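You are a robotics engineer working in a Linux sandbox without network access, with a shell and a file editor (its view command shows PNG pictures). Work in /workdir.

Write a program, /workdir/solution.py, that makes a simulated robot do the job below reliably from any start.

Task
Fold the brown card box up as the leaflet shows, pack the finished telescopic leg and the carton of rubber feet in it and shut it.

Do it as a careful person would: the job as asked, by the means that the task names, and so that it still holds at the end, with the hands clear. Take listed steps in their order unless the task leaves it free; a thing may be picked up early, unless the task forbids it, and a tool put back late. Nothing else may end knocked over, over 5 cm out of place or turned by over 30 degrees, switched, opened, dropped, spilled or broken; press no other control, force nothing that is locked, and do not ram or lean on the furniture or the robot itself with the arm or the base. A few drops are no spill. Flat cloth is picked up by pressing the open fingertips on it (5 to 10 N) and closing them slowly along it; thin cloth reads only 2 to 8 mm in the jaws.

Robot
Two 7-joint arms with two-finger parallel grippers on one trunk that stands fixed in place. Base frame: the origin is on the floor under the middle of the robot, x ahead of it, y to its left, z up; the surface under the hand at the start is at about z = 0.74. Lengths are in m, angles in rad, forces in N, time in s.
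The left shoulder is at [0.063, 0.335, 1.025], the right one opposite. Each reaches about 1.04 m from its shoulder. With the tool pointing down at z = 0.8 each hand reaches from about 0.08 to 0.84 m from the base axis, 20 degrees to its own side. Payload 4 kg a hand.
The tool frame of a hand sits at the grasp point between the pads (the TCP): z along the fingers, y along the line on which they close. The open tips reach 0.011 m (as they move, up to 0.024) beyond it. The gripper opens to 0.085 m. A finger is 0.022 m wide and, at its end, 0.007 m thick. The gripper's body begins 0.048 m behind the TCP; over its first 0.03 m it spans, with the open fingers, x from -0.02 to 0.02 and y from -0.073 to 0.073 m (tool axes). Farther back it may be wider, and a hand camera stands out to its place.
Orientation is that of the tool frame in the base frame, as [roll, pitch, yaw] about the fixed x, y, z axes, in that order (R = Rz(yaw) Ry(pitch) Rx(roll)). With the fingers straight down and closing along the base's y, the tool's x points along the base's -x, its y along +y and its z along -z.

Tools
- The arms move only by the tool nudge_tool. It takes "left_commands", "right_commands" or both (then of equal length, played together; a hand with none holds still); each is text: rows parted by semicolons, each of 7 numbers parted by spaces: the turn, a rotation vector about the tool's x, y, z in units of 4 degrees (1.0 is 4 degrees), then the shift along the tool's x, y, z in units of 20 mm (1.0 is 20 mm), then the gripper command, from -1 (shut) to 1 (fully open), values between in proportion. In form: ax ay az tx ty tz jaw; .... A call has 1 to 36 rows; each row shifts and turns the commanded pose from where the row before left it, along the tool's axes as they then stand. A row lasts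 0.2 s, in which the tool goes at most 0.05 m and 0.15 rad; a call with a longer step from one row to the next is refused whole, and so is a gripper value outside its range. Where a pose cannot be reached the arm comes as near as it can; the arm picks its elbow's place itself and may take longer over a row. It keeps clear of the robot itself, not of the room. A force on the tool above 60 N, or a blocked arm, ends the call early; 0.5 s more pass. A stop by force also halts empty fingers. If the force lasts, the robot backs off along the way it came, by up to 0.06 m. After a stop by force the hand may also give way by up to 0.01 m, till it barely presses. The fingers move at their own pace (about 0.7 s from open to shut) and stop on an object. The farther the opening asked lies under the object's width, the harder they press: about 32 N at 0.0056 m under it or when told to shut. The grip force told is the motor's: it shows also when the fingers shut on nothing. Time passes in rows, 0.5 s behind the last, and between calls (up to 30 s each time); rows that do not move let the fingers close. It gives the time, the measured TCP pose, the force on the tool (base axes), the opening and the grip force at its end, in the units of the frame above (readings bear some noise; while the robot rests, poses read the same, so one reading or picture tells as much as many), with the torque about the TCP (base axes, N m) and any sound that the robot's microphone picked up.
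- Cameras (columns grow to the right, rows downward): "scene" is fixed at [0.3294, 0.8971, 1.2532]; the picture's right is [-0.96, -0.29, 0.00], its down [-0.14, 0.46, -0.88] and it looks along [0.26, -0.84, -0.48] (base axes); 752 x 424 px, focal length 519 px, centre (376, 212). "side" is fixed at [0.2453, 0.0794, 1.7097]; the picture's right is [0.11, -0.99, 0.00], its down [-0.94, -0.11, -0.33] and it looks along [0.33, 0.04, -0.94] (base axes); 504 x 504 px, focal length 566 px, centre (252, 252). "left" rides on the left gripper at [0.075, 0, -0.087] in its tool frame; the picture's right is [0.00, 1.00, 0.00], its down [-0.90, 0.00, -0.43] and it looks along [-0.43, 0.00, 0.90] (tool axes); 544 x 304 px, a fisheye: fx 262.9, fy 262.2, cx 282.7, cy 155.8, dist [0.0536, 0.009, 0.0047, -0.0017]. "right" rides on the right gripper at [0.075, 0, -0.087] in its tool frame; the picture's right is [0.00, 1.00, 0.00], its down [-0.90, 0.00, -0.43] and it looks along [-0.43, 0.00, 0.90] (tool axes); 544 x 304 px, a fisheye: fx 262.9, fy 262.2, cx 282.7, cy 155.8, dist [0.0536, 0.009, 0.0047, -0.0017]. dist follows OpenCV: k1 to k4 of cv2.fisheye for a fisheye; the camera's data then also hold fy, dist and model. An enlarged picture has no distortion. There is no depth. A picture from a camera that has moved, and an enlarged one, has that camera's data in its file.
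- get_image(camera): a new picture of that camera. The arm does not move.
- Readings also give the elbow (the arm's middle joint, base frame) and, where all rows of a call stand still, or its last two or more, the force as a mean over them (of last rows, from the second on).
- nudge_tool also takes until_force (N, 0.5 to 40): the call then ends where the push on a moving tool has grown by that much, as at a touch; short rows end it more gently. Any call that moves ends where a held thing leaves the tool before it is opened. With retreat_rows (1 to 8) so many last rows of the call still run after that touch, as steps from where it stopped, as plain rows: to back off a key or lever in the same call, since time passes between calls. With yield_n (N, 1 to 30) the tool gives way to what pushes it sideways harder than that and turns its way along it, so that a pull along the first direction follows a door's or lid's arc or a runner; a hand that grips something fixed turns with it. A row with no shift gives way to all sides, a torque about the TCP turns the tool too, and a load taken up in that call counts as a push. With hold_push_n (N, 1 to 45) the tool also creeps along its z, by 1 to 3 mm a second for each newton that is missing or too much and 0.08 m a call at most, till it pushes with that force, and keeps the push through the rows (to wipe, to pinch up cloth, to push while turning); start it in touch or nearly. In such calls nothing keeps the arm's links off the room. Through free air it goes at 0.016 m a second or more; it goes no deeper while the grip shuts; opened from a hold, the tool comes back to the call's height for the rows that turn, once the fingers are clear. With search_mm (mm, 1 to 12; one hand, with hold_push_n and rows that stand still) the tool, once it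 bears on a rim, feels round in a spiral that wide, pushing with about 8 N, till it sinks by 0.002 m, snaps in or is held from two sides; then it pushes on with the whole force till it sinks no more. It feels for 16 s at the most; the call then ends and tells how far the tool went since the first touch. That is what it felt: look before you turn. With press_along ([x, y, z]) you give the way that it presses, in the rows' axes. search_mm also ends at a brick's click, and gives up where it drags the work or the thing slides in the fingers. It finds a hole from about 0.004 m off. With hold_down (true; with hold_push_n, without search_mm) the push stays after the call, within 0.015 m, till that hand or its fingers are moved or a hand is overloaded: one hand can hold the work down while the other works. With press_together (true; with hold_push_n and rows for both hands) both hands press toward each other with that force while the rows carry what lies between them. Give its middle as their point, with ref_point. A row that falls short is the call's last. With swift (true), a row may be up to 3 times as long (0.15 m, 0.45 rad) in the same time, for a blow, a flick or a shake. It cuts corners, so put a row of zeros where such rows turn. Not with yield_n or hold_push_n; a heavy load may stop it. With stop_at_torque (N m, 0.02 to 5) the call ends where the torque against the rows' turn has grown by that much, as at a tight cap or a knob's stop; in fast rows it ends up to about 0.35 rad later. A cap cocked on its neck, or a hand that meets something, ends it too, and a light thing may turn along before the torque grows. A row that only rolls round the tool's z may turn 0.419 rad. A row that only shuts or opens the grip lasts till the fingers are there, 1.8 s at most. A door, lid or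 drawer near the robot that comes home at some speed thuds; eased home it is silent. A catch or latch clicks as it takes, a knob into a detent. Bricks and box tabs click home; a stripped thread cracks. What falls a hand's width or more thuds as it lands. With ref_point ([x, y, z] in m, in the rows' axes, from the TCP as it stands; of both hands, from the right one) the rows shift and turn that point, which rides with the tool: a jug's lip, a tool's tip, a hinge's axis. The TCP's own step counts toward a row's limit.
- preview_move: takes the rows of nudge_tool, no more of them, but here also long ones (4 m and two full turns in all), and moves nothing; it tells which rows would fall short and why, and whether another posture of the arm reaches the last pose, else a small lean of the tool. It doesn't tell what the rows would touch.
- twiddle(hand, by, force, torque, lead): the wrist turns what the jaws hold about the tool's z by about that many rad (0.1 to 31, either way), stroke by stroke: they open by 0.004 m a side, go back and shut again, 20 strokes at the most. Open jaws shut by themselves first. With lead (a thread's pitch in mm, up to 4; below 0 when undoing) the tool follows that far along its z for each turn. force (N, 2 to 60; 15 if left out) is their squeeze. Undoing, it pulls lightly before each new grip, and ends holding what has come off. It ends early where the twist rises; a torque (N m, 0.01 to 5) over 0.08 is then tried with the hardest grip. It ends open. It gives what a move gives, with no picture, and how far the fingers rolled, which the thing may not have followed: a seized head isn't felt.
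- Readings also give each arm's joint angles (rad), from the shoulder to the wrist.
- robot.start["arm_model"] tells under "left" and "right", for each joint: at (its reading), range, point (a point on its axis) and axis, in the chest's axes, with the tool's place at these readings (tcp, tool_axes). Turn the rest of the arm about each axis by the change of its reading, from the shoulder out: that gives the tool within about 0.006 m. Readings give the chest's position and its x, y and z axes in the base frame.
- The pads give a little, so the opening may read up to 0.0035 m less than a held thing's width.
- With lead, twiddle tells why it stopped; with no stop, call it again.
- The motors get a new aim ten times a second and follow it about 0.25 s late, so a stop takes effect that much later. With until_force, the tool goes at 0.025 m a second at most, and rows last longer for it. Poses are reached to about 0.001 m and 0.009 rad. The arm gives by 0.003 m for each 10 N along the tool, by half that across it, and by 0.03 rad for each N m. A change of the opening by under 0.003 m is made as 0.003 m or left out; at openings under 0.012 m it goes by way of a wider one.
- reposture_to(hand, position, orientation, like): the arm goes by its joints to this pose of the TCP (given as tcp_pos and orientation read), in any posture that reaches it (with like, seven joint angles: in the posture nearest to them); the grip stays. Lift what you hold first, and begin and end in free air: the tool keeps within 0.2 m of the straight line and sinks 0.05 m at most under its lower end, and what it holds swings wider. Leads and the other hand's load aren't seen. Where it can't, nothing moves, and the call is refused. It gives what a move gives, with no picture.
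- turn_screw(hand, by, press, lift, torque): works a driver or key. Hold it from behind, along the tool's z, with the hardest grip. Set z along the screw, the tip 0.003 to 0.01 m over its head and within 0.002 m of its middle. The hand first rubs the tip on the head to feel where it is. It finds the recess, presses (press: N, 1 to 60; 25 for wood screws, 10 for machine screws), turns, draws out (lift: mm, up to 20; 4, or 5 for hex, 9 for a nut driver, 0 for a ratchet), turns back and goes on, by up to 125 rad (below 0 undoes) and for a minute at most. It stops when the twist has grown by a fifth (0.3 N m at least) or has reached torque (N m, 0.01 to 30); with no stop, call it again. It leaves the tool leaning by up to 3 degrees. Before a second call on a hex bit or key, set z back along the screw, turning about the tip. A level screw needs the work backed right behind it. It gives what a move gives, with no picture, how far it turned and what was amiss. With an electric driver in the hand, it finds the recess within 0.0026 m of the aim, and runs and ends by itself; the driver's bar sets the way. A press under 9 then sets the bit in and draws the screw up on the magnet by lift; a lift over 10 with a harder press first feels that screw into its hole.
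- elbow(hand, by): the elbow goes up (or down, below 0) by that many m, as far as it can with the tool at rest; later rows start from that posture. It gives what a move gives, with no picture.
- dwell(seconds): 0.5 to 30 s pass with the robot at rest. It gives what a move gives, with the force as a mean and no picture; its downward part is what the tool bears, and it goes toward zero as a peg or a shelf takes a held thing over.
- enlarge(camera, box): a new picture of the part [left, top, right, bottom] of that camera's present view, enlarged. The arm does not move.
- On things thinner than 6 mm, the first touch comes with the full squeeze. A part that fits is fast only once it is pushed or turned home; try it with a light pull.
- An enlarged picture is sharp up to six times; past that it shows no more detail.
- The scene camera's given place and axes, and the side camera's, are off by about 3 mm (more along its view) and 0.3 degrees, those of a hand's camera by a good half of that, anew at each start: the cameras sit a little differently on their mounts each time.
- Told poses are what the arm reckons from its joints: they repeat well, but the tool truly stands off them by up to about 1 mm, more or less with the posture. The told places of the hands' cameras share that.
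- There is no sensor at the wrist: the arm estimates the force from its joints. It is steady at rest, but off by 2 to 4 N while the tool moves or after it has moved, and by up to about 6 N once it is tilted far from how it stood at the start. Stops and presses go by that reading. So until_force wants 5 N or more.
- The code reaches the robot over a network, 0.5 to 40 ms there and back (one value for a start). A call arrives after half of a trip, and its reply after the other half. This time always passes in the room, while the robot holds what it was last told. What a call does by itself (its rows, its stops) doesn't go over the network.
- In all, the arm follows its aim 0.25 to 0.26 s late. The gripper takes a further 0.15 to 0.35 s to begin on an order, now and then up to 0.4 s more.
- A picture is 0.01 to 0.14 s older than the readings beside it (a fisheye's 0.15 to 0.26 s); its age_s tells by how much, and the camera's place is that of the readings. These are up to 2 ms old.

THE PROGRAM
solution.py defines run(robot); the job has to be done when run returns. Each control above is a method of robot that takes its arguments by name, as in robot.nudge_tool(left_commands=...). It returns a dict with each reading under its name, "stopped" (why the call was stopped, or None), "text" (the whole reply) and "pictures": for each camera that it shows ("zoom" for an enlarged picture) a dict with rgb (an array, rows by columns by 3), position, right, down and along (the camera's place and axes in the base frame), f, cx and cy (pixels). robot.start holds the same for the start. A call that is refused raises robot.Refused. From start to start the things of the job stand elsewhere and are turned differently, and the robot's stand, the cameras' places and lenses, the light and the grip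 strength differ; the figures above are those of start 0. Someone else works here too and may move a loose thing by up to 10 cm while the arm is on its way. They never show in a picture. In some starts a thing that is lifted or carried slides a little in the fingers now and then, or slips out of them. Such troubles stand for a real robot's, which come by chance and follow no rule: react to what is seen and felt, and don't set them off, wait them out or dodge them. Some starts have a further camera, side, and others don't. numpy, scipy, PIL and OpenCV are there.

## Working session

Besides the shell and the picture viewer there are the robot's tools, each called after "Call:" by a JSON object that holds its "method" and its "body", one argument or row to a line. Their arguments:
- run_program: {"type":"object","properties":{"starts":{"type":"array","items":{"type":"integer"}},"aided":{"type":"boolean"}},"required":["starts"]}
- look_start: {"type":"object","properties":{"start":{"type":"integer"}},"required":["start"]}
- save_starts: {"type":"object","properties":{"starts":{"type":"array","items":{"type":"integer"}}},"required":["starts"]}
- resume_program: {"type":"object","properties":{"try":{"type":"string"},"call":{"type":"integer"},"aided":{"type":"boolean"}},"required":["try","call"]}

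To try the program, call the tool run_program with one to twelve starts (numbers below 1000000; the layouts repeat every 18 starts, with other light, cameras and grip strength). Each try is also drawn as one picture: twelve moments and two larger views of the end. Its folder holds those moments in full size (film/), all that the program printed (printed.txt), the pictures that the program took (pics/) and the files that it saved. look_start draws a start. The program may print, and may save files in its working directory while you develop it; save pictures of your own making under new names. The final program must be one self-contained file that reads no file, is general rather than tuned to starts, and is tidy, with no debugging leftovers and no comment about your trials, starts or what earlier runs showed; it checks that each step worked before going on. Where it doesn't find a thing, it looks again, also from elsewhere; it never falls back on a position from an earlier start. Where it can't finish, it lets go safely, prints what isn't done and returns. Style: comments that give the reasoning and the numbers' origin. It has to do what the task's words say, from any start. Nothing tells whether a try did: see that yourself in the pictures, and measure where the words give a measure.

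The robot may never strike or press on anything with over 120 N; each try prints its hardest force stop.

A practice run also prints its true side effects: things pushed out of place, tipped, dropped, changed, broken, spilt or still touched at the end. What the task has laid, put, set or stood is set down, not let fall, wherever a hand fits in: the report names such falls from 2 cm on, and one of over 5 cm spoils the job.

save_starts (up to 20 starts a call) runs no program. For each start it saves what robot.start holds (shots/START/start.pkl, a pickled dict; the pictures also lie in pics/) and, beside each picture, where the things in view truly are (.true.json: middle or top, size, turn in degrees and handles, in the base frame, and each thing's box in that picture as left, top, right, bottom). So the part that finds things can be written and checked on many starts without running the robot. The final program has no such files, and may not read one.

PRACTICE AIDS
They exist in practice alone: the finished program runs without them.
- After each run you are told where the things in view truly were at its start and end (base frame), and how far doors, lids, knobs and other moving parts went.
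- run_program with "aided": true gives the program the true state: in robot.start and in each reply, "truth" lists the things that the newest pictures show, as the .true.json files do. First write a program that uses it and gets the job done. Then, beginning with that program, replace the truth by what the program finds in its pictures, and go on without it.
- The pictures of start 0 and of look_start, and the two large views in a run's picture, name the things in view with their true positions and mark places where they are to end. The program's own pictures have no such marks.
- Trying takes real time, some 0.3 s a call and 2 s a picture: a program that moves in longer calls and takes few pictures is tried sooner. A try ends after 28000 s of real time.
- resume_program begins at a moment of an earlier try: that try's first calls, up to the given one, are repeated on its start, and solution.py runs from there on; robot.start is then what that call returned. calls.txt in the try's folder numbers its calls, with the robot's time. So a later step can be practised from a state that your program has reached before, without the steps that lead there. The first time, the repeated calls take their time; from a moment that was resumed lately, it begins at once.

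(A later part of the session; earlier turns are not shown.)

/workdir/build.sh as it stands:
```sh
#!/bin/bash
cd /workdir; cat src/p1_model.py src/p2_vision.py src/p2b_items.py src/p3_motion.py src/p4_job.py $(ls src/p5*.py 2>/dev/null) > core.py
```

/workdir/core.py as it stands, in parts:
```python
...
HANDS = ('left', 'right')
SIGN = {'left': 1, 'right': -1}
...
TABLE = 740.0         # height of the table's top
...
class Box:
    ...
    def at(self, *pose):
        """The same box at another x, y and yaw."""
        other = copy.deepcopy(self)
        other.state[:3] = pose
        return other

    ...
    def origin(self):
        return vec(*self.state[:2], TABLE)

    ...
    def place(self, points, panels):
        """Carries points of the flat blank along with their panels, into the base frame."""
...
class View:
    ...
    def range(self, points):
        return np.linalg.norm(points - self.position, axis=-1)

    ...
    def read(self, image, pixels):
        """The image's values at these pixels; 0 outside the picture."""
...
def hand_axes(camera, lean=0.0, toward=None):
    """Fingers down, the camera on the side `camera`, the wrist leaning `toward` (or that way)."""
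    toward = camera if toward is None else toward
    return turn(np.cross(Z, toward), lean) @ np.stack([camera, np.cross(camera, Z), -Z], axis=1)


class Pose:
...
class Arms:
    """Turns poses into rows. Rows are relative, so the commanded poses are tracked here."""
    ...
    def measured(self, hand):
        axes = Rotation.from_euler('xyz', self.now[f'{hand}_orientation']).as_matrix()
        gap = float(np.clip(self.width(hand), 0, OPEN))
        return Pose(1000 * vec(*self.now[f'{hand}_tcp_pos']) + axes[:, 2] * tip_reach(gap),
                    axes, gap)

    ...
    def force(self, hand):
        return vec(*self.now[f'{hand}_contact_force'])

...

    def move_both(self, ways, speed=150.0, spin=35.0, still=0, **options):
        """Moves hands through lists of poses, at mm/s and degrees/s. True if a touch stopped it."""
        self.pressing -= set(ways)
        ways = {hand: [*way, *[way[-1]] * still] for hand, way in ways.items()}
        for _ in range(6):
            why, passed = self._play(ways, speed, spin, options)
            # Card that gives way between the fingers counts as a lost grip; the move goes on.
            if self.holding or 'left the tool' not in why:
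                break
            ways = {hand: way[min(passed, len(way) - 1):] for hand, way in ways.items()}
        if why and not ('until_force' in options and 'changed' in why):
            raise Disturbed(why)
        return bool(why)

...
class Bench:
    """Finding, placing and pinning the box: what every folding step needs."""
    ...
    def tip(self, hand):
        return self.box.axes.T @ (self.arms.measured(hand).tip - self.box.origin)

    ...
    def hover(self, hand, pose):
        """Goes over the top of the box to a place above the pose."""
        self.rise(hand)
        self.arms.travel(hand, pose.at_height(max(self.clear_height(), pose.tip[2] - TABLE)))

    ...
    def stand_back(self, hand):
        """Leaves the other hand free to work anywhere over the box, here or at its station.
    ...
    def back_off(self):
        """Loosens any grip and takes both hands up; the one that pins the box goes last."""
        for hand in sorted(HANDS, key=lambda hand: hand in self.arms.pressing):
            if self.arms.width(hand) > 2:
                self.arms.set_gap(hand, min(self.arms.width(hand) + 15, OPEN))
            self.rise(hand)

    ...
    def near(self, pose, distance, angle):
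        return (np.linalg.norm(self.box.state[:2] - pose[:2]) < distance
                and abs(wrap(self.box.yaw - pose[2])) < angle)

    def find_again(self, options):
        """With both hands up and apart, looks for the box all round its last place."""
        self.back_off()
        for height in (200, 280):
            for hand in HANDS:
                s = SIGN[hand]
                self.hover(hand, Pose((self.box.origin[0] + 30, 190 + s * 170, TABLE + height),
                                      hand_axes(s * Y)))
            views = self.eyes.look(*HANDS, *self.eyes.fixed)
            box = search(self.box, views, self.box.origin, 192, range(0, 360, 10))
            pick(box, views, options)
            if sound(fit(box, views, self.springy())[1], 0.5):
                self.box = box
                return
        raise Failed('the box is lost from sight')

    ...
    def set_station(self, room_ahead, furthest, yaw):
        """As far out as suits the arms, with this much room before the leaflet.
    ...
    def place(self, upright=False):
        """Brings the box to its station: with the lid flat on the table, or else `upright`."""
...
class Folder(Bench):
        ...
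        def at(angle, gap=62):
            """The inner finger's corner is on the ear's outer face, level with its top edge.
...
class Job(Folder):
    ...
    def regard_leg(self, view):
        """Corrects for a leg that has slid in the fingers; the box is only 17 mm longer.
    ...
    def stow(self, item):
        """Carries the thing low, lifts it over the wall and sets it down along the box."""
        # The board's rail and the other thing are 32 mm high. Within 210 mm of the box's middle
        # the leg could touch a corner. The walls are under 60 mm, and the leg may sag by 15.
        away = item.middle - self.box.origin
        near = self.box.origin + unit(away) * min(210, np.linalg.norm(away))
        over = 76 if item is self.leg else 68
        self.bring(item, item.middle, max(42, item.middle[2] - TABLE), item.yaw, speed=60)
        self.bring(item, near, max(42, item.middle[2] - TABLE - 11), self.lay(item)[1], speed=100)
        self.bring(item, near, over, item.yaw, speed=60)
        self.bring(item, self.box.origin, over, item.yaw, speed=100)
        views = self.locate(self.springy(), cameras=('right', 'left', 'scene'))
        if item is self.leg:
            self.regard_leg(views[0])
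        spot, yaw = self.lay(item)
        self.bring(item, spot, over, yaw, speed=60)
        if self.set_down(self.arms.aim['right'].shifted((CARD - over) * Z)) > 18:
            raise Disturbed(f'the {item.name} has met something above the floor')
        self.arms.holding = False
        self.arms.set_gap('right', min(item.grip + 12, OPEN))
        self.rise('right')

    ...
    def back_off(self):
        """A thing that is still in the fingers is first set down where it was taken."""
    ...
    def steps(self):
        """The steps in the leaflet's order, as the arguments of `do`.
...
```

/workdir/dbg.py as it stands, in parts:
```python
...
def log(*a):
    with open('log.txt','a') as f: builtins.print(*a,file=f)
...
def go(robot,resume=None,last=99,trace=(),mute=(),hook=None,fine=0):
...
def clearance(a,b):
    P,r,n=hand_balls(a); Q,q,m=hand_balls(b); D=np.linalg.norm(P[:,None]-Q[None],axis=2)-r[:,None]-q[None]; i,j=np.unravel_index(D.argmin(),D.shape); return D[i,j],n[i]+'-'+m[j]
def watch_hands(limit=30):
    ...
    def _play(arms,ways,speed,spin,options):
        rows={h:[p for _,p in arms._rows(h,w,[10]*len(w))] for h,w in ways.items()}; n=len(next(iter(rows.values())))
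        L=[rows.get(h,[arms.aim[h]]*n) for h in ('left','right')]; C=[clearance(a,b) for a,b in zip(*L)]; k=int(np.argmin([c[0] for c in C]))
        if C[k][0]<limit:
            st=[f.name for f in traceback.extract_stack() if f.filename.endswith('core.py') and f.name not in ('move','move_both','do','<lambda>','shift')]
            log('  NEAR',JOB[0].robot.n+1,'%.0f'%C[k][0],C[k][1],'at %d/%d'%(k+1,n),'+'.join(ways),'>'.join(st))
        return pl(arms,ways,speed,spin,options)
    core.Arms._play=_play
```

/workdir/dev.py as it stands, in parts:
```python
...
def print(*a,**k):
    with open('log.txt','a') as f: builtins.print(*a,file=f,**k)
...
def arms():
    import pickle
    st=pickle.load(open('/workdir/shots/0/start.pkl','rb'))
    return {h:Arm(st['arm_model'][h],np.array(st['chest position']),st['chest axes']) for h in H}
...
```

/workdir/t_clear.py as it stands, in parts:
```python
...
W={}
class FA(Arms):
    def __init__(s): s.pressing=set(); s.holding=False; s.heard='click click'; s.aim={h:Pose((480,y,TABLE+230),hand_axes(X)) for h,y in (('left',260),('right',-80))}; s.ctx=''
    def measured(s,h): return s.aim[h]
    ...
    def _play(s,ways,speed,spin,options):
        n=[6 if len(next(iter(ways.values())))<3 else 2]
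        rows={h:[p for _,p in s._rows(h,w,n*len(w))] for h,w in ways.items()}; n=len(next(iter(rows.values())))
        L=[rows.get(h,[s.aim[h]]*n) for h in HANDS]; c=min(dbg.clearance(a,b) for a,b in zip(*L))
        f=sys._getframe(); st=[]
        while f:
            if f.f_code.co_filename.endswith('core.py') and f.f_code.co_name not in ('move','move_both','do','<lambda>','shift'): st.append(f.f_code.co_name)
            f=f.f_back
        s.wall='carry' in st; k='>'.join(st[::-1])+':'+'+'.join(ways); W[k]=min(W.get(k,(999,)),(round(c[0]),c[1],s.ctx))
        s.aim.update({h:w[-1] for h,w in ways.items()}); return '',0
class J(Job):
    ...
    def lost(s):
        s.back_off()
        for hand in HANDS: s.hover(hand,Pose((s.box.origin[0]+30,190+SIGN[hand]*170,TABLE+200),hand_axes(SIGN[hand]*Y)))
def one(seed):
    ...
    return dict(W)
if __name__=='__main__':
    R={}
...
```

```bash
cd /workdir && python - <<'EOF'
def sub(f,a,b):
    s=open(f).read(); assert s.count(a)==1,(f,a,s.count(a)); open(f,'w').write(s.replace(a,b))
sub('src/p4_job.py','''        for height in (200, 280):
            for hand in HANDS:
                s = SIGN[hand]
                self.hover(hand, Pose((self.box.origin[0] + 30, 190 + s * 170, TABLE + height),
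                                      hand_axes(s * Y)))
''','''        for height in (200, 280):
            # The hand that is further over the middle goes first, out of the other's way.
            for hand in sorted(HANDS, key=lambda h: SIGN[h] * (self.arms.aim[h].tip[1] - 190)):
                s = SIGN[hand]
                self.hover(hand, Pose((self.box.origin[0] + 30, 190 + s * 170, TABLE + height),
                                      hand_axes(s * Y)))
''')
sub('src/p5_pack.py','''            self.regard_leg(views[0])
''','''            self.regard_leg(views[0])
        if not self.near(self.station, 25, 10):     # someone has moved the box
            self.stand_back('left')
''')
sub('t_clear.py',"for hand in HANDS: s.hover(hand,Pose((s.box.origin[0]+30","for hand in sorted(HANDS,key=lambda h:SIGN[h]*(s.arms.aim[h].tip[1]-190)): s.hover(hand,Pose((s.box.origin[0]+30")
EOF
./build.sh; cat > t_clear2.py <<'EOF'
"""recovery from every intermediate state"""
import sys,copy,numpy as np,t_clear as T
from t_clear import *
def one(seed):
    T.rng=rng=np.random.default_rng(seed); j=J(); j.box=j.box.at(rng.uniform(380,560),rng.uniform(130,260),rng.uniform(-30,70)); S=[]
    pl=FA._play
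    def _play(a,*x):
        r=pl(a,*x); f=sys._getframe(); st=[]
        while f:
            if f.f_code.co_filename.endswith('core.py') and f.f_code.co_name not in ('move','move_both','do','<lambda>','shift'): st.append(f.f_code.co_name)
            f=f.f_back
        S.append((copy.deepcopy(j),'>'.join(st[::-1])+' #%d'%len(S))); return r
    FA._play=_play
    for k,(name,attempt,station,opt) in enumerate(j.steps()):
        j.set_station(*station)
        if not (j.arms.pressing and j.near(j.station,25,10)): j.place(station[2]!=0)
        j.arms.heard='click click'; attempt()
    FA._play=pl; out={}
    for c,where in S:
        W.clear(); c.arms.holding=False; Bench.back_off(c); c.back_off=lambda:None; c.lost()
        k,v=min(W.items(),key=lambda kv:kv[1]); key=where.split(' #')[0]+' | '+k; out[key]=min(out.get(key,(999,)),(v[0],v[1],'%d%s'%(seed,where[where.index('#'):])))
    return out
if __name__=='__main__':
    R={}
    with Pool() as p:
        for w in p.imap_unordered(one,range(int(sys.argv[1]))):
            for k,v in w.items(): R[k]=min(R.get(k,(999,)),v)
    for k,v in sorted(R.items(),key=lambda kv:kv[1]):
        if v[0]<int(sys.argv[2]): print(*v,k)
EOF
time python t_clear2.py 10 20 2>&1 | tail -50
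```

```text
0 block-knuckle 2#179 lock_front>seat_tabs>lower>hover>travel | hover>travel:right
0 block-knuckle 2#180 lock_front>seat_tabs>lower | hover>travel:right
0 block-knuckle 2#181 lock_front>seat_tabs | hover>travel:right
0 block-knuckle 2#183 lock_front>seat_tabs>rise>rise | hover>travel:right
0 block-knuckle 2#184 place>back_off>back_off>rise>rise | hover>travel:right
4 link-knuckle 0#303 shut | back_off>rise>rise:left
5 block-knuckle 0#157 lock_front>roll_over>squeeze | back_off>rise>rise:left
5 tip-knuckle 0#302 shut | back_off>rise>rise:right
7 block-knuckle 0#159 lock_front>roll_over>squeeze | back_off>rise>rise:right
10 block-knuckle 0#158 lock_front>roll_over>squeeze | back_off>set_gap:right
real	0m16.754s
user	0m32.531s
sys	0m0.089s
```

```bash
cd /workdir && python - <<'EOF'
def sub(f,a,b):
    s=open(f).read(); assert s.count(a)==1,(f,a,s.count(a)); open(f,'w').write(s.replace(a,b))
sub('src/p4_job.py','''        for height in (200, 280):
            # The hand that is further over the middle goes first, out of the other's way.
            for hand in sorted(HANDS, key=lambda h: SIGN[h] * (self.arms.aim[h].tip[1] - 190)):
                s = SIGN[hand]
                self.hover(hand, Pose((self.box.origin[0] + 30, 190 + s * 170, TABLE + height),
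                                      hand_axes(s * Y)))
''','''        x, ys = self.box.origin[0] + 30, {'left': 360, 'right': 20}
        for height in (200, 280):
            # The left hand goes first, unless it would come inward, toward the right one.
            for hand in HANDS if self.arms.aim['left'].tip[1] < ys['left'] else reversed(HANDS):
                self.hover(hand, Pose((x, ys[hand], TABLE + height), hand_axes(SIGN[hand] * Y)))
''')
sub('t_clear.py',"sorted(HANDS,key=lambda h:SIGN[h]*(s.arms.aim[h].tip[1]-190))","(HANDS if s.arms.aim['left'].tip[1]<360 else HANDS[::-1])")
EOF
./build.sh; time python t_clear2.py 40 25 2>&1 | tail -50; python t_clear.py 300 30
```

```text
4 link-knuckle 0#303 shut | back_off>rise>rise:left
5 block-knuckle 0#157 lock_front>roll_over>squeeze | back_off>rise>rise:left
5 tip-knuckle 0#302 shut | back_off>rise>rise:right
7 block-knuckle 0#159 lock_front>roll_over>squeeze | back_off>rise>rise:right
10 block-knuckle 0#158 lock_front>roll_over>squeeze | back_off>set_gap:right
20 block-knuckle 0#167 lock_front>roll_over>rise>rise | back_off>rise>rise:left
23 block-wrist 1#179 lock_front>seat_tabs>lower>hover>travel | hover>travel:left
23 block-wrist 1#180 lock_front>seat_tabs>lower | hover>travel:left
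23 block-wrist 1#181 lock_front>seat_tabs | hover>travel:left
23 block-wrist 1#183 lock_front>seat_tabs>rise>rise | hover>travel:left
23 block-wrist 1#184 place>back_off>back_off>rise>rise | hover>travel:left
23 knuckle-knuckle 0#134 lock_front>front_wall>pry | back_off>rise>rise:left
24 block-knuckle 0#168 lock_front>seat_tabs>hover>travel | back_off>rise>rise:left
24 block-knuckle 0#169 lock_front>seat_tabs>lower>hover>travel | back_off>rise>rise:left
24 block-knuckle 0#170 lock_front>seat_tabs>lower | back_off>rise>rise:left
24 block-knuckle 0#171 lock_front>seat_tabs | back_off>rise>rise:left
24 block-knuckle 0#172 lock_front>seat_tabs | back_off>rise>rise:right
24 block-knuckle 0#173 lock_front>seat_tabs>rise>rise | back_off>rise>rise:left
7 block-knuckle 0/6 lock_front>roll_over>squeeze:right
15 link-knuckle 0/12 shut:left+right
21 link-knuckle 0/12 shut:right
22 block-knuckle 0/6 lock_front>roll_over>rise>rise:right
23 block-knuckle 0/6 lock_front>seat_tabs:right
23 block-wrist 12/7 hover>travel:left
24 block-knuckle 0/6 lock_front>seat_tabs>rise>rise:right
28 block-knuckle 0/6 lock_front>seat_tabs>lower:right
28 knuckle-knuckle 0/12 shut:left
real	1m6.030s
user	2m10.242s
sys	0m0.091s
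```

```bash
cd /workdir && python - <<'EOF'
s=open('dbg.py').read()
s=s.replace("""        return pl(arms,ways,speed,spin,options)
    core.Arms._play=_play""","""        r=pl(arms,ways,speed,spin,options); c=clearance(arms.measured('left'),arms.measured('right'))
        if c[0]<limit: log('   measured %.0f'%c[0],c[1],'FL',arms.force('left'),'FR',arms.force('right'))
        return r
    core.Arms._play=_play""")
open('dbg.py','w').write(s)
EOF
cat > solution.py <<'EOF'
import sys; sys.path.insert(0,'/workdir')
import dbg
def run(robot):
    dbg.watch_hands(20)
    dbg.go(robot,mute=('ear','side','wing','wall top','inner'))
EOF
```

```text
(no output)
```

Call:
{"method": "run_program", "body": {
  "starts": [113,12],
  "aided": true
}}

```text
start 113: the program ran to its end; ended at 863 s after 508 calls; force stops 0; side effects: none; picture: runs/080_start113/film.png
truly, at the start (base frame, m): brown card box middle [0.401, 0.14, 0.741], turned -90.0 degrees; finished telescopic leg middle [0.399, -0.071, 0.76], turned 1.0 degrees; brown card box inside top [0.403, 0.14, 0.743], turned -90.0 degrees; carton of rubber feet middle [0.397, -0.133, 0.76], turned 1.0 degrees; brown card box left back ear middle [0.495, 0.263, 0.741], turned to 0.0 degrees (shut 90.0, open 0.0); brown card box left lid wing middle [0.586, 0.251, 0.741], turned to 0.0 degrees (shut 90.0, open 0.0); brown card box left side middle [0.402, 0.264, 0.741], turned to 0.0 degrees (shut 90.0, open 0.0); order board middle [0.406, -0.103, 0.752], turned -89.0 degrees; brown card box back wall middle [0.495, 0.14, 0.741], turned to -0.0 degrees (shut 90.0, open 0.0); brown card box lid middle [0.583, 0.14, 0.741], turned to -0.0 degrees (shut 90.0, open 0.0); brown card box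 lid flap middle [0.666, 0.139, 0.741], turned to 0.0 degrees (shut 90.0, open 0.0); brown card box left front ear middle [0.309, 0.264, 0.741], turned to -0.0 degrees (shut 90.0, open 0.0); brown card box right side middle [0.401, 0.017, 0.741], turned to 0.0 degrees (shut 90.0, open 0.0); brown card box right back ear middle [0.493, 0.017, 0.741], turned to 0.0 degrees (shut 90.0, open 0.0); box leaflet middle [0.826, 0.182, 0.873], turned -86.0 degrees; brown card box right front ear middle [0.308, 0.018, 0.741], turned to -0.0 degrees (shut 90.0, open 0.0)
truly, at the end (base frame, m): brown card box middle [0.413, 0.189, 0.741], turned -50.0 degrees; finished telescopic leg middle [0.439, 0.213, 0.754], turned -51.0 degrees; brown card box inside top [0.415, 0.19, 0.743], turned -50.0 degrees; carton of rubber feet middle [0.406, 0.184, 0.754], turned -50.0 degrees; brown card box left back ear middle [0.419, 0.282, 0.768], turned to 89.5 degrees (shut 90.0, open 0.0); brown card box left lid wing middle [0.357, 0.263, 0.776], turned to 88.1 degrees (shut 90.0, open 0.0); brown card box wall top middle [0.364, 0.149, 0.795], turned to 85.0 degrees (shut 90.0, open 0.0); brown card box left side middle [0.352, 0.264, 0.768], turned to 90.0 degrees (shut 90.0, open 0.0); brown card box right lid wing middle [0.475, 0.12, 0.776], turned to 88.0 degrees (shut 90.0, open 0.0); brown card box lid flap middle [0.371, 0.154, 0.774], turned to 87.9 degrees (shut 90.0, open 0.0); brown card box right side middle [0.475, 0.115, 0.768], turned to 89.7 degrees (shut 90.0, open 0.0); brown card box front wall middle [0.362, 0.147, 0.768], turned to 89.5 degrees (shut 90.0, open 0.0); brown card box inner wall middle [0.367, 0.151, 0.769], turned to 94.2 degrees (shut 90.0, open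 0.0); order board middle [0.406, -0.103, 0.752], turned -89.0 degrees; brown card box lid middle [0.419, 0.194, 0.795], turned to 91.8 degrees (shut 90.0, open 0.0); brown card box back wall middle [0.466, 0.232, 0.768], turned to 87.5 degrees (shut 90.0, open 0.0)
truly, parts that move: brown card box left back ear turns from 90 (shut) to 0 (open) degrees: 0 at the start, -40.5 to 152.6 on the way, 89.5 at the end; brown card box left lid wing turns from 90 (shut) to 0 (open) degrees: 0 at the start, -0.1 to 150.4 on the way, 88.1 at the end; brown card box left side turns from 90 (shut) to 0 (open) degrees: 0 at the start, 0 to 149.9 on the way, 90 at the end; brown card box back wall turns from 90 (shut) to 0 (open) degrees: -0 at the start, -0.8 to 90.8 on the way, 87.5 at the end; brown card box lid turns from 90 (shut) to 0 (open) degrees: -0 at the start, -0.5 to 91.8 on the way, 91.8 at the end; brown card box lid flap turns from 90 (shut) to 0 (open) degrees: 0 at the start, 0 to 110.5 on the way, 87.9 at the end; brown card box left front ear turns from 90 (shut) to 0 (open) degrees: -0 at the start, -40.5 to 148.9 on the way, 89.6 at the end; brown card box right side turns from 90 (shut) to 0 (open) degrees: 0 at the start, 0 to 146.7 on the way, 89.7 at the end

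start 12: the program ran to its end; ended at 903 s after 547 calls; force stops 0; side effects: none; picture: runs/080_start12/film.png
truly, at the start (base frame, m): brown card box middle [0.535, 0.185, 0.741], turned -35.0 degrees; finished telescopic leg middle [0.457, -0.14, 0.76], turned -66.0 degrees; brown card box inside top [0.536, 0.186, 0.743], turned -35.0 degrees; carton of rubber feet middle [0.399, -0.162, 0.76], turned -66.0 degrees; order board middle [0.431, -0.159, 0.752], turned -156.0 degrees; brown card box right front ear middle [0.583, 0.039, 0.741], turned to -0.0 degrees (shut 90.0, open 0.0); brown card box inner wall middle [0.448, 0.059, 0.741], turned to 0.0 degrees (shut 90.0, open 0.0); brown card box left side middle [0.433, 0.255, 0.741], turned to -0.0 degrees (shut 90.0, open 0.0); brown card box left back ear middle [0.486, 0.331, 0.741], turned to 0.0 degrees (shut 90.0, open 0.0); brown card box wall top middle [0.465, 0.083, 0.741], turned to -0.0 degrees (shut 90.0, open 0.0); brown card box back wall middle [0.588, 0.262, 0.741], turned to -0.0 degrees (shut 90.0, open 0.0); brown card box front wall middle [0.482, 0.108, 0.741], turned to -0.0 degrees (shut 90.0, open 0.0); brown card box left front ear middle [0.381, 0.179, 0.741], turned to -0.0 degrees (shut 90.0, open 0.0); brown card box left lid wing middle [0.547, 0.4, 0.741], turned to 0.0 degrees (shut 90.0, open 0.0); brown card box right side middle [0.636, 0.115, 0.741], turned to -0.0 degrees (shut 90.0, open 0.0); brown card box lid middle [0.638, 0.334, 0.741], turned to -0.0 degrees (shut 90.0, open 0.0)
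truly, at the end (base frame, m): brown card box middle [0.43, 0.191, 0.741], turned -50.0 degrees; finished telescopic leg middle [0.457, 0.214, 0.754], turned -50.0 degrees; brown card box inside top [0.432, 0.192, 0.743], turned -50.0 degrees; carton of rubber feet middle [0.423, 0.183, 0.754], turned -50.0 degrees; brown card box left back ear middle [0.436, 0.284, 0.768], turned to 89.5 degrees (shut 90.0, open 0.0); brown card box left lid wing middle [0.374, 0.265, 0.775], turned to 88.4 degrees (shut 90.0, open 0.0); brown card box wall top middle [0.381, 0.151, 0.795], turned to 84.7 degrees (shut 90.0, open 0.0); brown card box left side middle [0.368, 0.266, 0.768], turned to 89.8 degrees (shut 90.0, open 0.0); brown card box right lid wing middle [0.493, 0.123, 0.775], turned to 88.0 degrees (shut 90.0, open 0.0); brown card box right side middle [0.492, 0.117, 0.768], turned to 89.6 degrees (shut 90.0, open 0.0); brown card box front wall middle [0.379, 0.149, 0.768], turned to 89.5 degrees (shut 90.0, open 0.0); brown card box lid flap middle [0.388, 0.156, 0.773], turned to 87.5 degrees (shut 90.0, open 0.0); brown card box inner wall middle [0.384, 0.153, 0.769], turned to 94.5 degrees (shut 90.0, open 0.0); brown card box lid middle [0.436, 0.196, 0.795], turned to 92.2 degrees (shut 90.0, open 0.0); brown card box back wall middle [0.482, 0.235, 0.768], turned to 87.6 degrees (shut 90.0, open 0.0); order board middle [0.431, -0.159, 0.752], turned -156.0 degrees
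truly, parts that move: brown card box right front ear turns from 90 (shut) to 0 (open) degrees: -0 at the start, -27.9 to 150.2 on the way, 89.6 at the end; brown card box inner wall turns from 90 (shut) to 0 (open) degrees: 0 at the start, -9.4 to 109 on the way, 94.5 at the end; brown card box left side turns from 90 (shut) to 0 (open) degrees: -0 at the start, -0 to 149.1 on the way, 89.8 at the end; brown card box left back ear turns from 90 (shut) to 0 (open) degrees: 0 at the start, -37.1 to 149.2 on the way, 89.5 at the end; brown card box wall top turns from 90 (shut) to 0 (open) degrees: -0 at the start, -6.6 to 98.1 on the way, 84.7 at the end; brown card box back wall turns from 90 (shut) to 0 (open) degrees: -0 at the start, -0.5 to 90.5 on the way, 87.6 at the end; brown card box front wall turns from 90 (shut) to 0 (open) degrees: -0 at the start, -0 to 90.7 on the way, 89.5 at the end; brown card box left front ear turns from 90 (shut) to 0 (open) degrees: -0 at the start, -37.2 to 148.2 on the way, 89.6 at the end
```

```bash
cd /workdir && cp core.py solution.py && for s in 113 12; do echo == $s; grep -E "NEAR|PRINT|measured [-0-9]|== step" runs/080_start$s/log.txt | awk '/== step/{h=$0;next}{if(h){print h;h=""};print}' | cut -c1-150;  awk '/== step 11/,0' runs/080_start$s/log.txt | grep -E "loc|worst" | cut -c1-120; done
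```

```text
== 113
== step 6 front wall up and locked call 172 t=310 real=223
  NEAR 231 15 block-knuckle at 10/10 right lock_front>roll_over>squeeze
   measured 17 block-knuckle FL [-4.3  1.7 30.3] FR [-0.1  0.6  4.6]
  NEAR 232 8 block-knuckle at 10/10 right lock_front>roll_over>squeeze
   measured 7 block-knuckle FL [-3.9  1.4 30.3] FR [-0.1 -0.7  2.8]
  NEAR 233 7 block-knuckle at 1/10 right lock_front>roll_over>squeeze
   measured 8 block-knuckle FL [-3.9  1.4 30.3] FR [ 0.6 -0.6  4.8]
  NEAR 234 11 block-knuckle at 1/10 right lock_front>roll_over>squeeze
   measured 14 block-knuckle FL [-3.8  1.4 30.3] FR [0.  0.3 5.6]
  NEAR 235 14 block-knuckle at 1/10 right lock_front>roll_over>squeeze
   measured 14 block-knuckle FL [-3.8  1.5 30.1] FR [ 1.1 -0.9  3.8]
  NEAR 236 16 block-knuckle at 1/30 right lock_front>roll_over>squeeze
== step 12 lid shut call 472 t=798 real=599
  NEAR 494 15 link-knuckle at 10/10 left+right shut
   measured 18 link-knuckle FL [2.8 1.7 3.8] FR [-2.  -2.6 -1. ]
  NEAR 495 19 link-knuckle at 1/10 right shut
  loc 391 [372.7 187.7   0.9] err [ 0.4 -0.3 -0.1] hits 160 0.99 x1 f 34/33
  loc 403 [415.  189.3  39.5] err [-1.9 -1.7 -0.2] hits 231 0.96 x1 bw 35/36
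  loc 431 [414.2 192.7  39.7] err [-0.3  1.4  0. ] hits 359 0.88 x1 bw 35/36
  loc 438 [414.9 191.3  39.8] err [-0.8 -0.1  0.1] hits 273 0.91 x1 bw 35/36
  loc 465 [415.1 192.4  39.7] err [0.1 0.6 0.1] hits 386 0.90 x1 bw 35/36
  loc 472 [415.2 192.3  39.8] err [0.2 0.5 0.1] hits 253 0.89 x1 bw 35/36
  worst gap 154@387 joint 12lj4@397 elbowy -298@446 j6 21@397
  loc 480 [414.5 192.4  39.7] err [-0.5  0.9 -0. ] hits 205 0.84 x1 bw 35/36
  loc 490 [413.8 190.4  39.7] err [-0.8 -0.6 -0.1] hits 286 0.97 x1 f 56/57 l 60/60
  loc 508 [413.4 190.1  39.5] err [ 0.4  0.5 -0.1] hits 578 0.98 x1 bw 87/88 f 88/88 l 91/92
  worst gap 180@494 joint 19lj6@481 elbowy -191@474 j6 24@495
== 12
== step 6 front wall up and locked call 209 t=355 real=251
  NEAR 269 16 block-knuckle at 10/10 right lock_front>roll_over>squeeze
   measured 18 block-knuckle FL [-4.3  1.9 29.5] FR [0.  1.1 1.5]
  NEAR 270 9 block-knuckle at 10/10 right lock_front>roll_over>squeeze
   measured 9 block-knuckle FL [-4.4  1.8 29.4] FR [0.7 0.5 1.9]
  NEAR 271 10 block-knuckle at 1/10 right lock_front>roll_over>squeeze
   measured 9 block-knuckle FL [-4.2  1.7 29.1] FR [ 1.  -0.6  5.6]
  NEAR 272 12 block-knuckle at 1/10 right lock_front>roll_over>squeeze
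   measured 15 block-knuckle FL [-4.4  1.6 29.2] FR [3.6 2.5 3.9]
  NEAR 273 15 block-knuckle at 1/10 right lock_front>roll_over>squeeze
   measured 15 block-knuckle FL [-4.3  1.7 29.5] FR [1.6 2.4 4.3]
  NEAR 274 18 block-knuckle at 1/30 right lock_front>roll_over>squeeze
== step 12 lid shut call 512 t=841 real=610
  NEAR 534 15 link-knuckle at 10/10 left+right shut
   measured 19 link-knuckle FL [3.9 4.2 4.2] FR [-3.3 -1.1 -1.6]
  NEAR 535 19 link-knuckle at 1/10 right shut
  loc 430 [418.5 190.3   1.8] err [ 0.1 -1.8  0.4] hits 167 1.00 x1 f 33/33
  loc 443 [430.5 189.5  39.8] err [-0.6 -1.4 -0.2] hits 288 0.94 x1 bw 36/36
  loc 471 [429.1 191.7  40. ] err [-0.2  1.1 -0. ] hits 357 0.92 x1 bw 35/36
  loc 478 [429.1 191.6  39.9] err [-0.5  0.9 -0. ] hits 289 0.91 x1 bw 35/36
  loc 505 [429.5 190.8  40. ] err [-0.6  0.   0.1] hits 368 0.94 x1 bw 35/36
  loc 512 [429.8 191.3  39.9] err [-0.2  0.1 -0.1] hits 253 0.94 x1 bw 35/36
  worst gap 157@426 joint 20lj4@437 elbowy -318@451 j6 25@496
  loc 520 [429.9 191.2  39.9] err [-0.3 -0.1 -0.1] hits 204 0.87 x1 bw 35/36
  loc 530 [430.9 190.8  40.2] err [ 0.4 -1.9 -0.1] hits 183 0.97 x1 f 57/55 l 61/62
  loc 547 [431.2 190.8  39.6] err [ 0.4 -1.   0. ] hits 614 0.95 x1 bw 88/88 f 88/88 l 90/92
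  worst gap 181@537 joint 17lj6@521 elbowy -217@514 j6 24@535
```

```bash
cd /workdir && cp core.py core_081.py && cp core.py solution.py && diff core_074.py solution.py; awk 'length>100' solution.py | wc -l; grep -nE "open\(|import dbg|pickle|truth" solution.py; python -c "import ast;ast.parse(open('solution.py').read())"
```

```text
911a912,920
>     def stand_back(self, hand):
>         """Leaves the other hand free to work anywhere over the box, here or at its station.
> 
>         The tray reaches 115 mm from its middle, and two hands need 135 mm between them.
>         """
>         s = SIGN[hand]
>         y = s * (max(s * self.box.origin[1], s * self.station[1]) + 250)
>         self.hover(hand, Pose((self.box.origin[0] - 10, y, TABLE + 200), hand_axes(s * Y)))
> 
984a994
>         x, ys = self.box.origin[0] + 30, {'left': 360, 'right': 20}
986,989c996,998
<             for hand in HANDS:
<                 s = SIGN[hand]
<                 self.hover(hand, Pose((self.box.origin[0] + 30, 190 + s * 170, TABLE + height),
<                                       hand_axes(s * Y)))
---
>             # The left hand goes first, unless it would come inward, toward the right one.
>             for hand in HANDS if self.arms.aim['left'].tip[1] < ys['left'] else reversed(HANDS):
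>                 self.hover(hand, Pose((x, ys[hand], TABLE + height), hand_axes(SIGN[hand] * Y)))
1068a1078
>         self.stand_back('right')
1425a1436
>         self.stand_back('left')
1585a1597,1598
>         if not self.near(self.station, 25, 10):     # someone has moved the box
>             self.stand_back('left')
1615,1616c1628
<                 x, y = self.box.origin[:2]
<                 self.hover('left', Pose((x - 10, y + 250, TABLE + 200), hand_axes(Y)))
---
>                 self.stand_back('left')
0
```

Call:
{"method": "run_program", "body": {
  "starts": [124,125,126,127,128,129,130,131,132,133,134,135]
}}

```text
start 124: the program ran to its end; ended at 922 s after 575 calls; force stops 0; side effects: none; picture: runs/081_start124/film.png
truly, at the start (base frame, m): brown card box middle [0.469, 0.199, 0.741], turned -95.0 degrees; finished telescopic leg middle [0.434, -0.114, 0.76], turned 19.0 degrees; brown card box inside top [0.47, 0.198, 0.743], turned -95.0 degrees; carton of rubber feet middle [0.45, -0.174, 0.76], turned 19.0 degrees; order board middle [0.45, -0.143, 0.752], turned -71.0 degrees; brown card box left side middle [0.479, 0.321, 0.741], turned to -0.0 degrees (shut 90.0, open 0.0); brown card box back wall middle [0.562, 0.191, 0.741], turned to -0.0 degrees (shut 90.0, open 0.0); brown card box left back ear middle [0.571, 0.313, 0.741], turned to 0.0 degrees (shut 90.0, open 0.0); brown card box front wall middle [0.376, 0.207, 0.741], turned to -0.0 degrees (shut 90.0, open 0.0); brown card box left front ear middle [0.387, 0.329, 0.741], turned to -0.0 degrees (shut 90.0, open 0.0); brown card box wall top middle [0.346, 0.209, 0.741], turned to -0.0 degrees (shut 90.0, open 0.0); brown card box right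 side middle [0.458, 0.076, 0.741], turned to -0.0 degrees (shut 90.0, open 0.0); brown card box lid middle [0.649, 0.183, 0.741], turned to -0.0 degrees (shut 90.0, open 0.0); brown card box inner wall middle [0.317, 0.212, 0.741], turned to 0.0 degrees (shut 90.0, open 0.0); brown card box right back ear middle [0.55, 0.068, 0.741], turned to 0.0 degrees (shut 90.0, open 0.0); brown card box left lid wing middle [0.662, 0.294, 0.741], turned to 0.0 degrees (shut 90.0, open 0.0)
truly, at the end (base frame, m): brown card box middle [0.429, 0.191, 0.741], turned -50.0 degrees; finished telescopic leg middle [0.47, 0.196, 0.776], turned -50.0 degrees; brown card box inside top [0.431, 0.192, 0.743], turned -50.0 degrees; carton of rubber feet middle [0.422, 0.184, 0.754], turned -50.0 degrees; brown card box right lid wing middle [0.604, 0.216, 0.827], turned to 86.8 degrees (shut 90.0, open 0.0); brown card box lid flap middle [0.589, 0.325, 0.867], turned to 56.2 degrees (shut 90.0, open 0.0); brown card box lid middle [0.551, 0.293, 0.809], turned to -0.5 degrees (shut 90.0, open 0.0); brown card box right back ear middle [0.523, 0.181, 0.768], turned to 86.3 degrees (shut 90.0, open 0.0); brown card box left lid wing middle [0.485, 0.358, 0.827], turned to 88.1 degrees (shut 90.0, open 0.0); brown card box back wall middle [0.497, 0.247, 0.757], turned to 36.3 degrees (shut 90.0, open 0.0); brown card box right side middle [0.492, 0.117, 0.768], turned to 89.8 degrees (shut 90.0, open 0.0); brown card box left back ear middle [0.436, 0.284, 0.768], turned to 86.8 degrees (shut 90.0, open 0.0); brown card box wall top middle [0.381, 0.15, 0.795], turned to 84.7 degrees (shut 90.0, open 0.0); brown card box inner wall middle [0.384, 0.152, 0.769], turned to 94.5 degrees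 (shut 90.0, open 0.0); brown card box front wall middle [0.378, 0.148, 0.768], turned to 89.5 degrees (shut 90.0, open 0.0); brown card box left side middle [0.367, 0.264, 0.768], turned to 90.0 degrees (shut 90.0, open 0.0)
truly, parts that move: brown card box left side turns from 90 (shut) to 0 (open) degrees: -0 at the start, -0 to 148.8 on the way, 90 at the end; brown card box back wall turns from 90 (shut) to 0 (open) degrees: -0 at the start, -0.7 to 90.6 on the way, 36.3 at the end; brown card box left back ear turns from 90 (shut) to 0 (open) degrees: 0 at the start, -35.8 to 149.6 on the way, 86.8 at the end; brown card box front wall turns from 90 (shut) to 0 (open) degrees: -0 at the start, -0 to 90.7 on the way, 89.5 at the end; brown card box left front ear turns from 90 (shut) to 0 (open) degrees: -0 at the start, -35.8 to 150.1 on the way, 89.6 at the end; brown card box wall top turns from 90 (shut) to 0 (open) degrees: -0 at the start, -6.2 to 98.3 on the way, 84.7 at the end; brown card box right side turns from 90 (shut) to 0 (open) degrees: -0 at the start, -0 to 146.7 on the way, 89.8 at the end; brown card box lid turns from 90 (shut) to 0 (open) degrees: -0 at the start, -0.5 to 0.5 on the way, -0.5 at the end
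leg and carton packed: not yet as it should be
leg and carton packed: out of reach
leg and carton packed: out of reach
leg and carton packed: out of reach
leg and carton packed: out of reach
leg and carton packed: out of reach
leg and carton packed: out of reach
leg and carton packed: out of reach
Giving up: eight attempts did not work. Not done: leg and carton packed, lid shut.

start 125: the program ran to its end; ended at 888 s after 548 calls; force stops 0; side effects: none; picture: runs/081_start125/film.png
truly, at the start (base frame, m): brown card box middle [0.527, 0.188, 0.741], turned -7.0 degrees; finished telescopic leg middle [0.462, -0.165, 0.76], turned 4.0 degrees; brown card box inside top [0.527, 0.19, 0.743], turned -7.0 degrees; carton of rubber feet middle [0.462, -0.227, 0.76], turned 4.0 degrees; brown card box back wall middle [0.538, 0.281, 0.741], turned to -0.0 degrees (shut 90.0, open 0.0); order board middle [0.47, -0.196, 0.752], turned -86.0 degrees; brown card box lid middle [0.549, 0.368, 0.741], turned to -0.0 degrees (shut 90.0, open 0.0); brown card box right back ear middle [0.66, 0.265, 0.741], turned to 0.0 degrees (shut 90.0, open 0.0); brown card box right lid wing middle [0.66, 0.358, 0.741], turned to 0.0 degrees (shut 90.0, open 0.0); brown card box left back ear middle [0.416, 0.295, 0.741], turned to 0.0 degrees (shut 90.0, open 0.0); brown card box right side middle [0.649, 0.174, 0.741], turned to -0.0 degrees (shut 90.0, open 0.0); brown card box left lid wing middle [0.438, 0.385, 0.741], turned to 0.0 degrees (shut 90.0, open 0.0); brown card box lid flap middle [0.559, 0.451, 0.741], turned to 0.0 degrees (shut 90.0, open 0.0); brown card box left side middle [0.405, 0.203, 0.741], turned to -0.0 degrees (shut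 90.0, open 0.0); brown card box front wall middle [0.516, 0.096, 0.741], turned to -0.0 degrees (shut 90.0, open 0.0); brown card box right front ear middle [0.638, 0.082, 0.741], turned to -0.0 degrees (shut 90.0, open 0.0)
truly, at the end (base frame, m): brown card box middle [0.427, 0.19, 0.741], turned -50.0 degrees; finished telescopic leg middle [0.454, 0.211, 0.754], turned -50.0 degrees; brown card box inside top [0.429, 0.191, 0.743], turned -50.0 degrees; carton of rubber feet middle [0.421, 0.184, 0.754], turned -50.0 degrees; brown card box left back ear middle [0.433, 0.282, 0.768], turned to 89.5 degrees (shut 90.0, open 0.0); brown card box left lid wing middle [0.371, 0.264, 0.776], turned to 88.1 degrees (shut 90.0, open 0.0); brown card box wall top middle [0.379, 0.149, 0.795], turned to 85.7 degrees (shut 90.0, open 0.0); brown card box left side middle [0.365, 0.264, 0.768], turned to 89.9 degrees (shut 90.0, open 0.0); brown card box right lid wing middle [0.49, 0.122, 0.776], turned to 88.0 degrees (shut 90.0, open 0.0); brown card box lid flap middle [0.385, 0.155, 0.774], turned to 88.0 degrees (shut 90.0, open 0.0); brown card box front wall middle [0.376, 0.147, 0.768], turned to 89.5 degrees (shut 90.0, open 0.0); brown card box right side middle [0.49, 0.116, 0.768], turned to 89.8 degrees (shut 90.0, open 0.0); brown card box inner wall middle [0.382, 0.152, 0.769], turned to 93.5 degrees (shut 90.0, open 0.0); brown card box lid middle [0.433, 0.195, 0.795], turned to 91.7 degrees (shut 90.0, open 0.0); brown card box back wall middle [0.479, 0.234, 0.768], turned to 87.5 degrees (shut 90.0, open 0.0); brown card box right back ear middle [0.519, 0.18, 0.768], turned to 89.5 degrees (shut 90.0, open 0.0)
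truly, parts that move: brown card box back wall turns from 90 (shut) to 0 (open) degrees: -0 at the start, -1.4 to 90.7 on the way, 87.5 at the end; brown card box lid turns from 90 (shut) to 0 (open) degrees: -0 at the start, -0.6 to 91.7 on the way, 91.7 at the end; brown card box right back ear turns from 90 (shut) to 0 (open) degrees: 0 at the start, -28.7 to 150.3 on the way, 89.5 at the end; brown card box right lid wing turns from 90 (shut) to 0 (open) degrees: 0 at the start, 0 to 149.1 on the way, 88 at the end; brown card box left back ear turns from 90 (shut) to 0 (open) degrees: 0 at the start, -37.9 to 149 on the way, 89.5 at the end; brown card box right side turns from 90 (shut) to 0 (open) degrees: -0 at the start, -0 to 147.1 on the way, 89.8 at the end; brown card box left lid wing turns from 90 (shut) to 0 (open) degrees: 0 at the start, -0.1 to 150.1 on the way, 88.1 at the end; brown card box lid flap turns from 90 (shut) to 0 (open) degrees: 0 at the start, 0 to 109 on the way, 88 at the end
The box is folded, packed and shut.

start 126: the program ran to its end; ended at 864 s after 522 calls; force stops 0; side effects: none; picture: runs/081_start126/film.png
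truly, at the start (base frame, m): brown card box middle [0.522, 0.211, 0.741], turned -55.0 degrees; finished telescopic leg middle [0.57, -0.09, 0.76], turned -58.0 degrees; brown card box inside top [0.523, 0.212, 0.743], turned -55.0 degrees; carton of rubber feet middle [0.516, -0.119, 0.76], turned -58.0 degrees; order board middle [0.546, -0.112, 0.752], turned -148.0 degrees; brown card box left back ear middle [0.526, 0.364, 0.741], turned to 0.0 degrees (shut 90.0, open 0.0); brown card box left side middle [0.451, 0.311, 0.741], turned to -0.0 degrees (shut 90.0, open 0.0); brown card box back wall middle [0.598, 0.264, 0.741], turned to -0.0 degrees (shut 90.0, open 0.0); brown card box left lid wing middle [0.608, 0.408, 0.741], turned to 0.0 degrees (shut 90.0, open 0.0); brown card box lid middle [0.67, 0.315, 0.741], turned to -0.0 degrees (shut 90.0, open 0.0); brown card box right front ear middle [0.517, 0.057, 0.741], turned to -0.0 degrees (shut 90.0, open 0.0); brown card box left front ear middle [0.375, 0.258, 0.741], turned to -0.0 degrees (shut 90.0, open 0.0); brown card box front wall middle [0.445, 0.157, 0.741], turned to -0.0 degrees (shut 90.0, open 0.0); brown card box lid flap middle [0.738, 0.363, 0.741], turned to 0.0 degrees (shut 90.0, open 0.0); brown card box wall top middle [0.421, 0.14, 0.741], turned to -0.0 degrees (shut 90.0, open 0.0); brown card box right back ear middle [0.668, 0.163, 0.741], turned to 0.0 degrees (shut 90.0, open 0.0)
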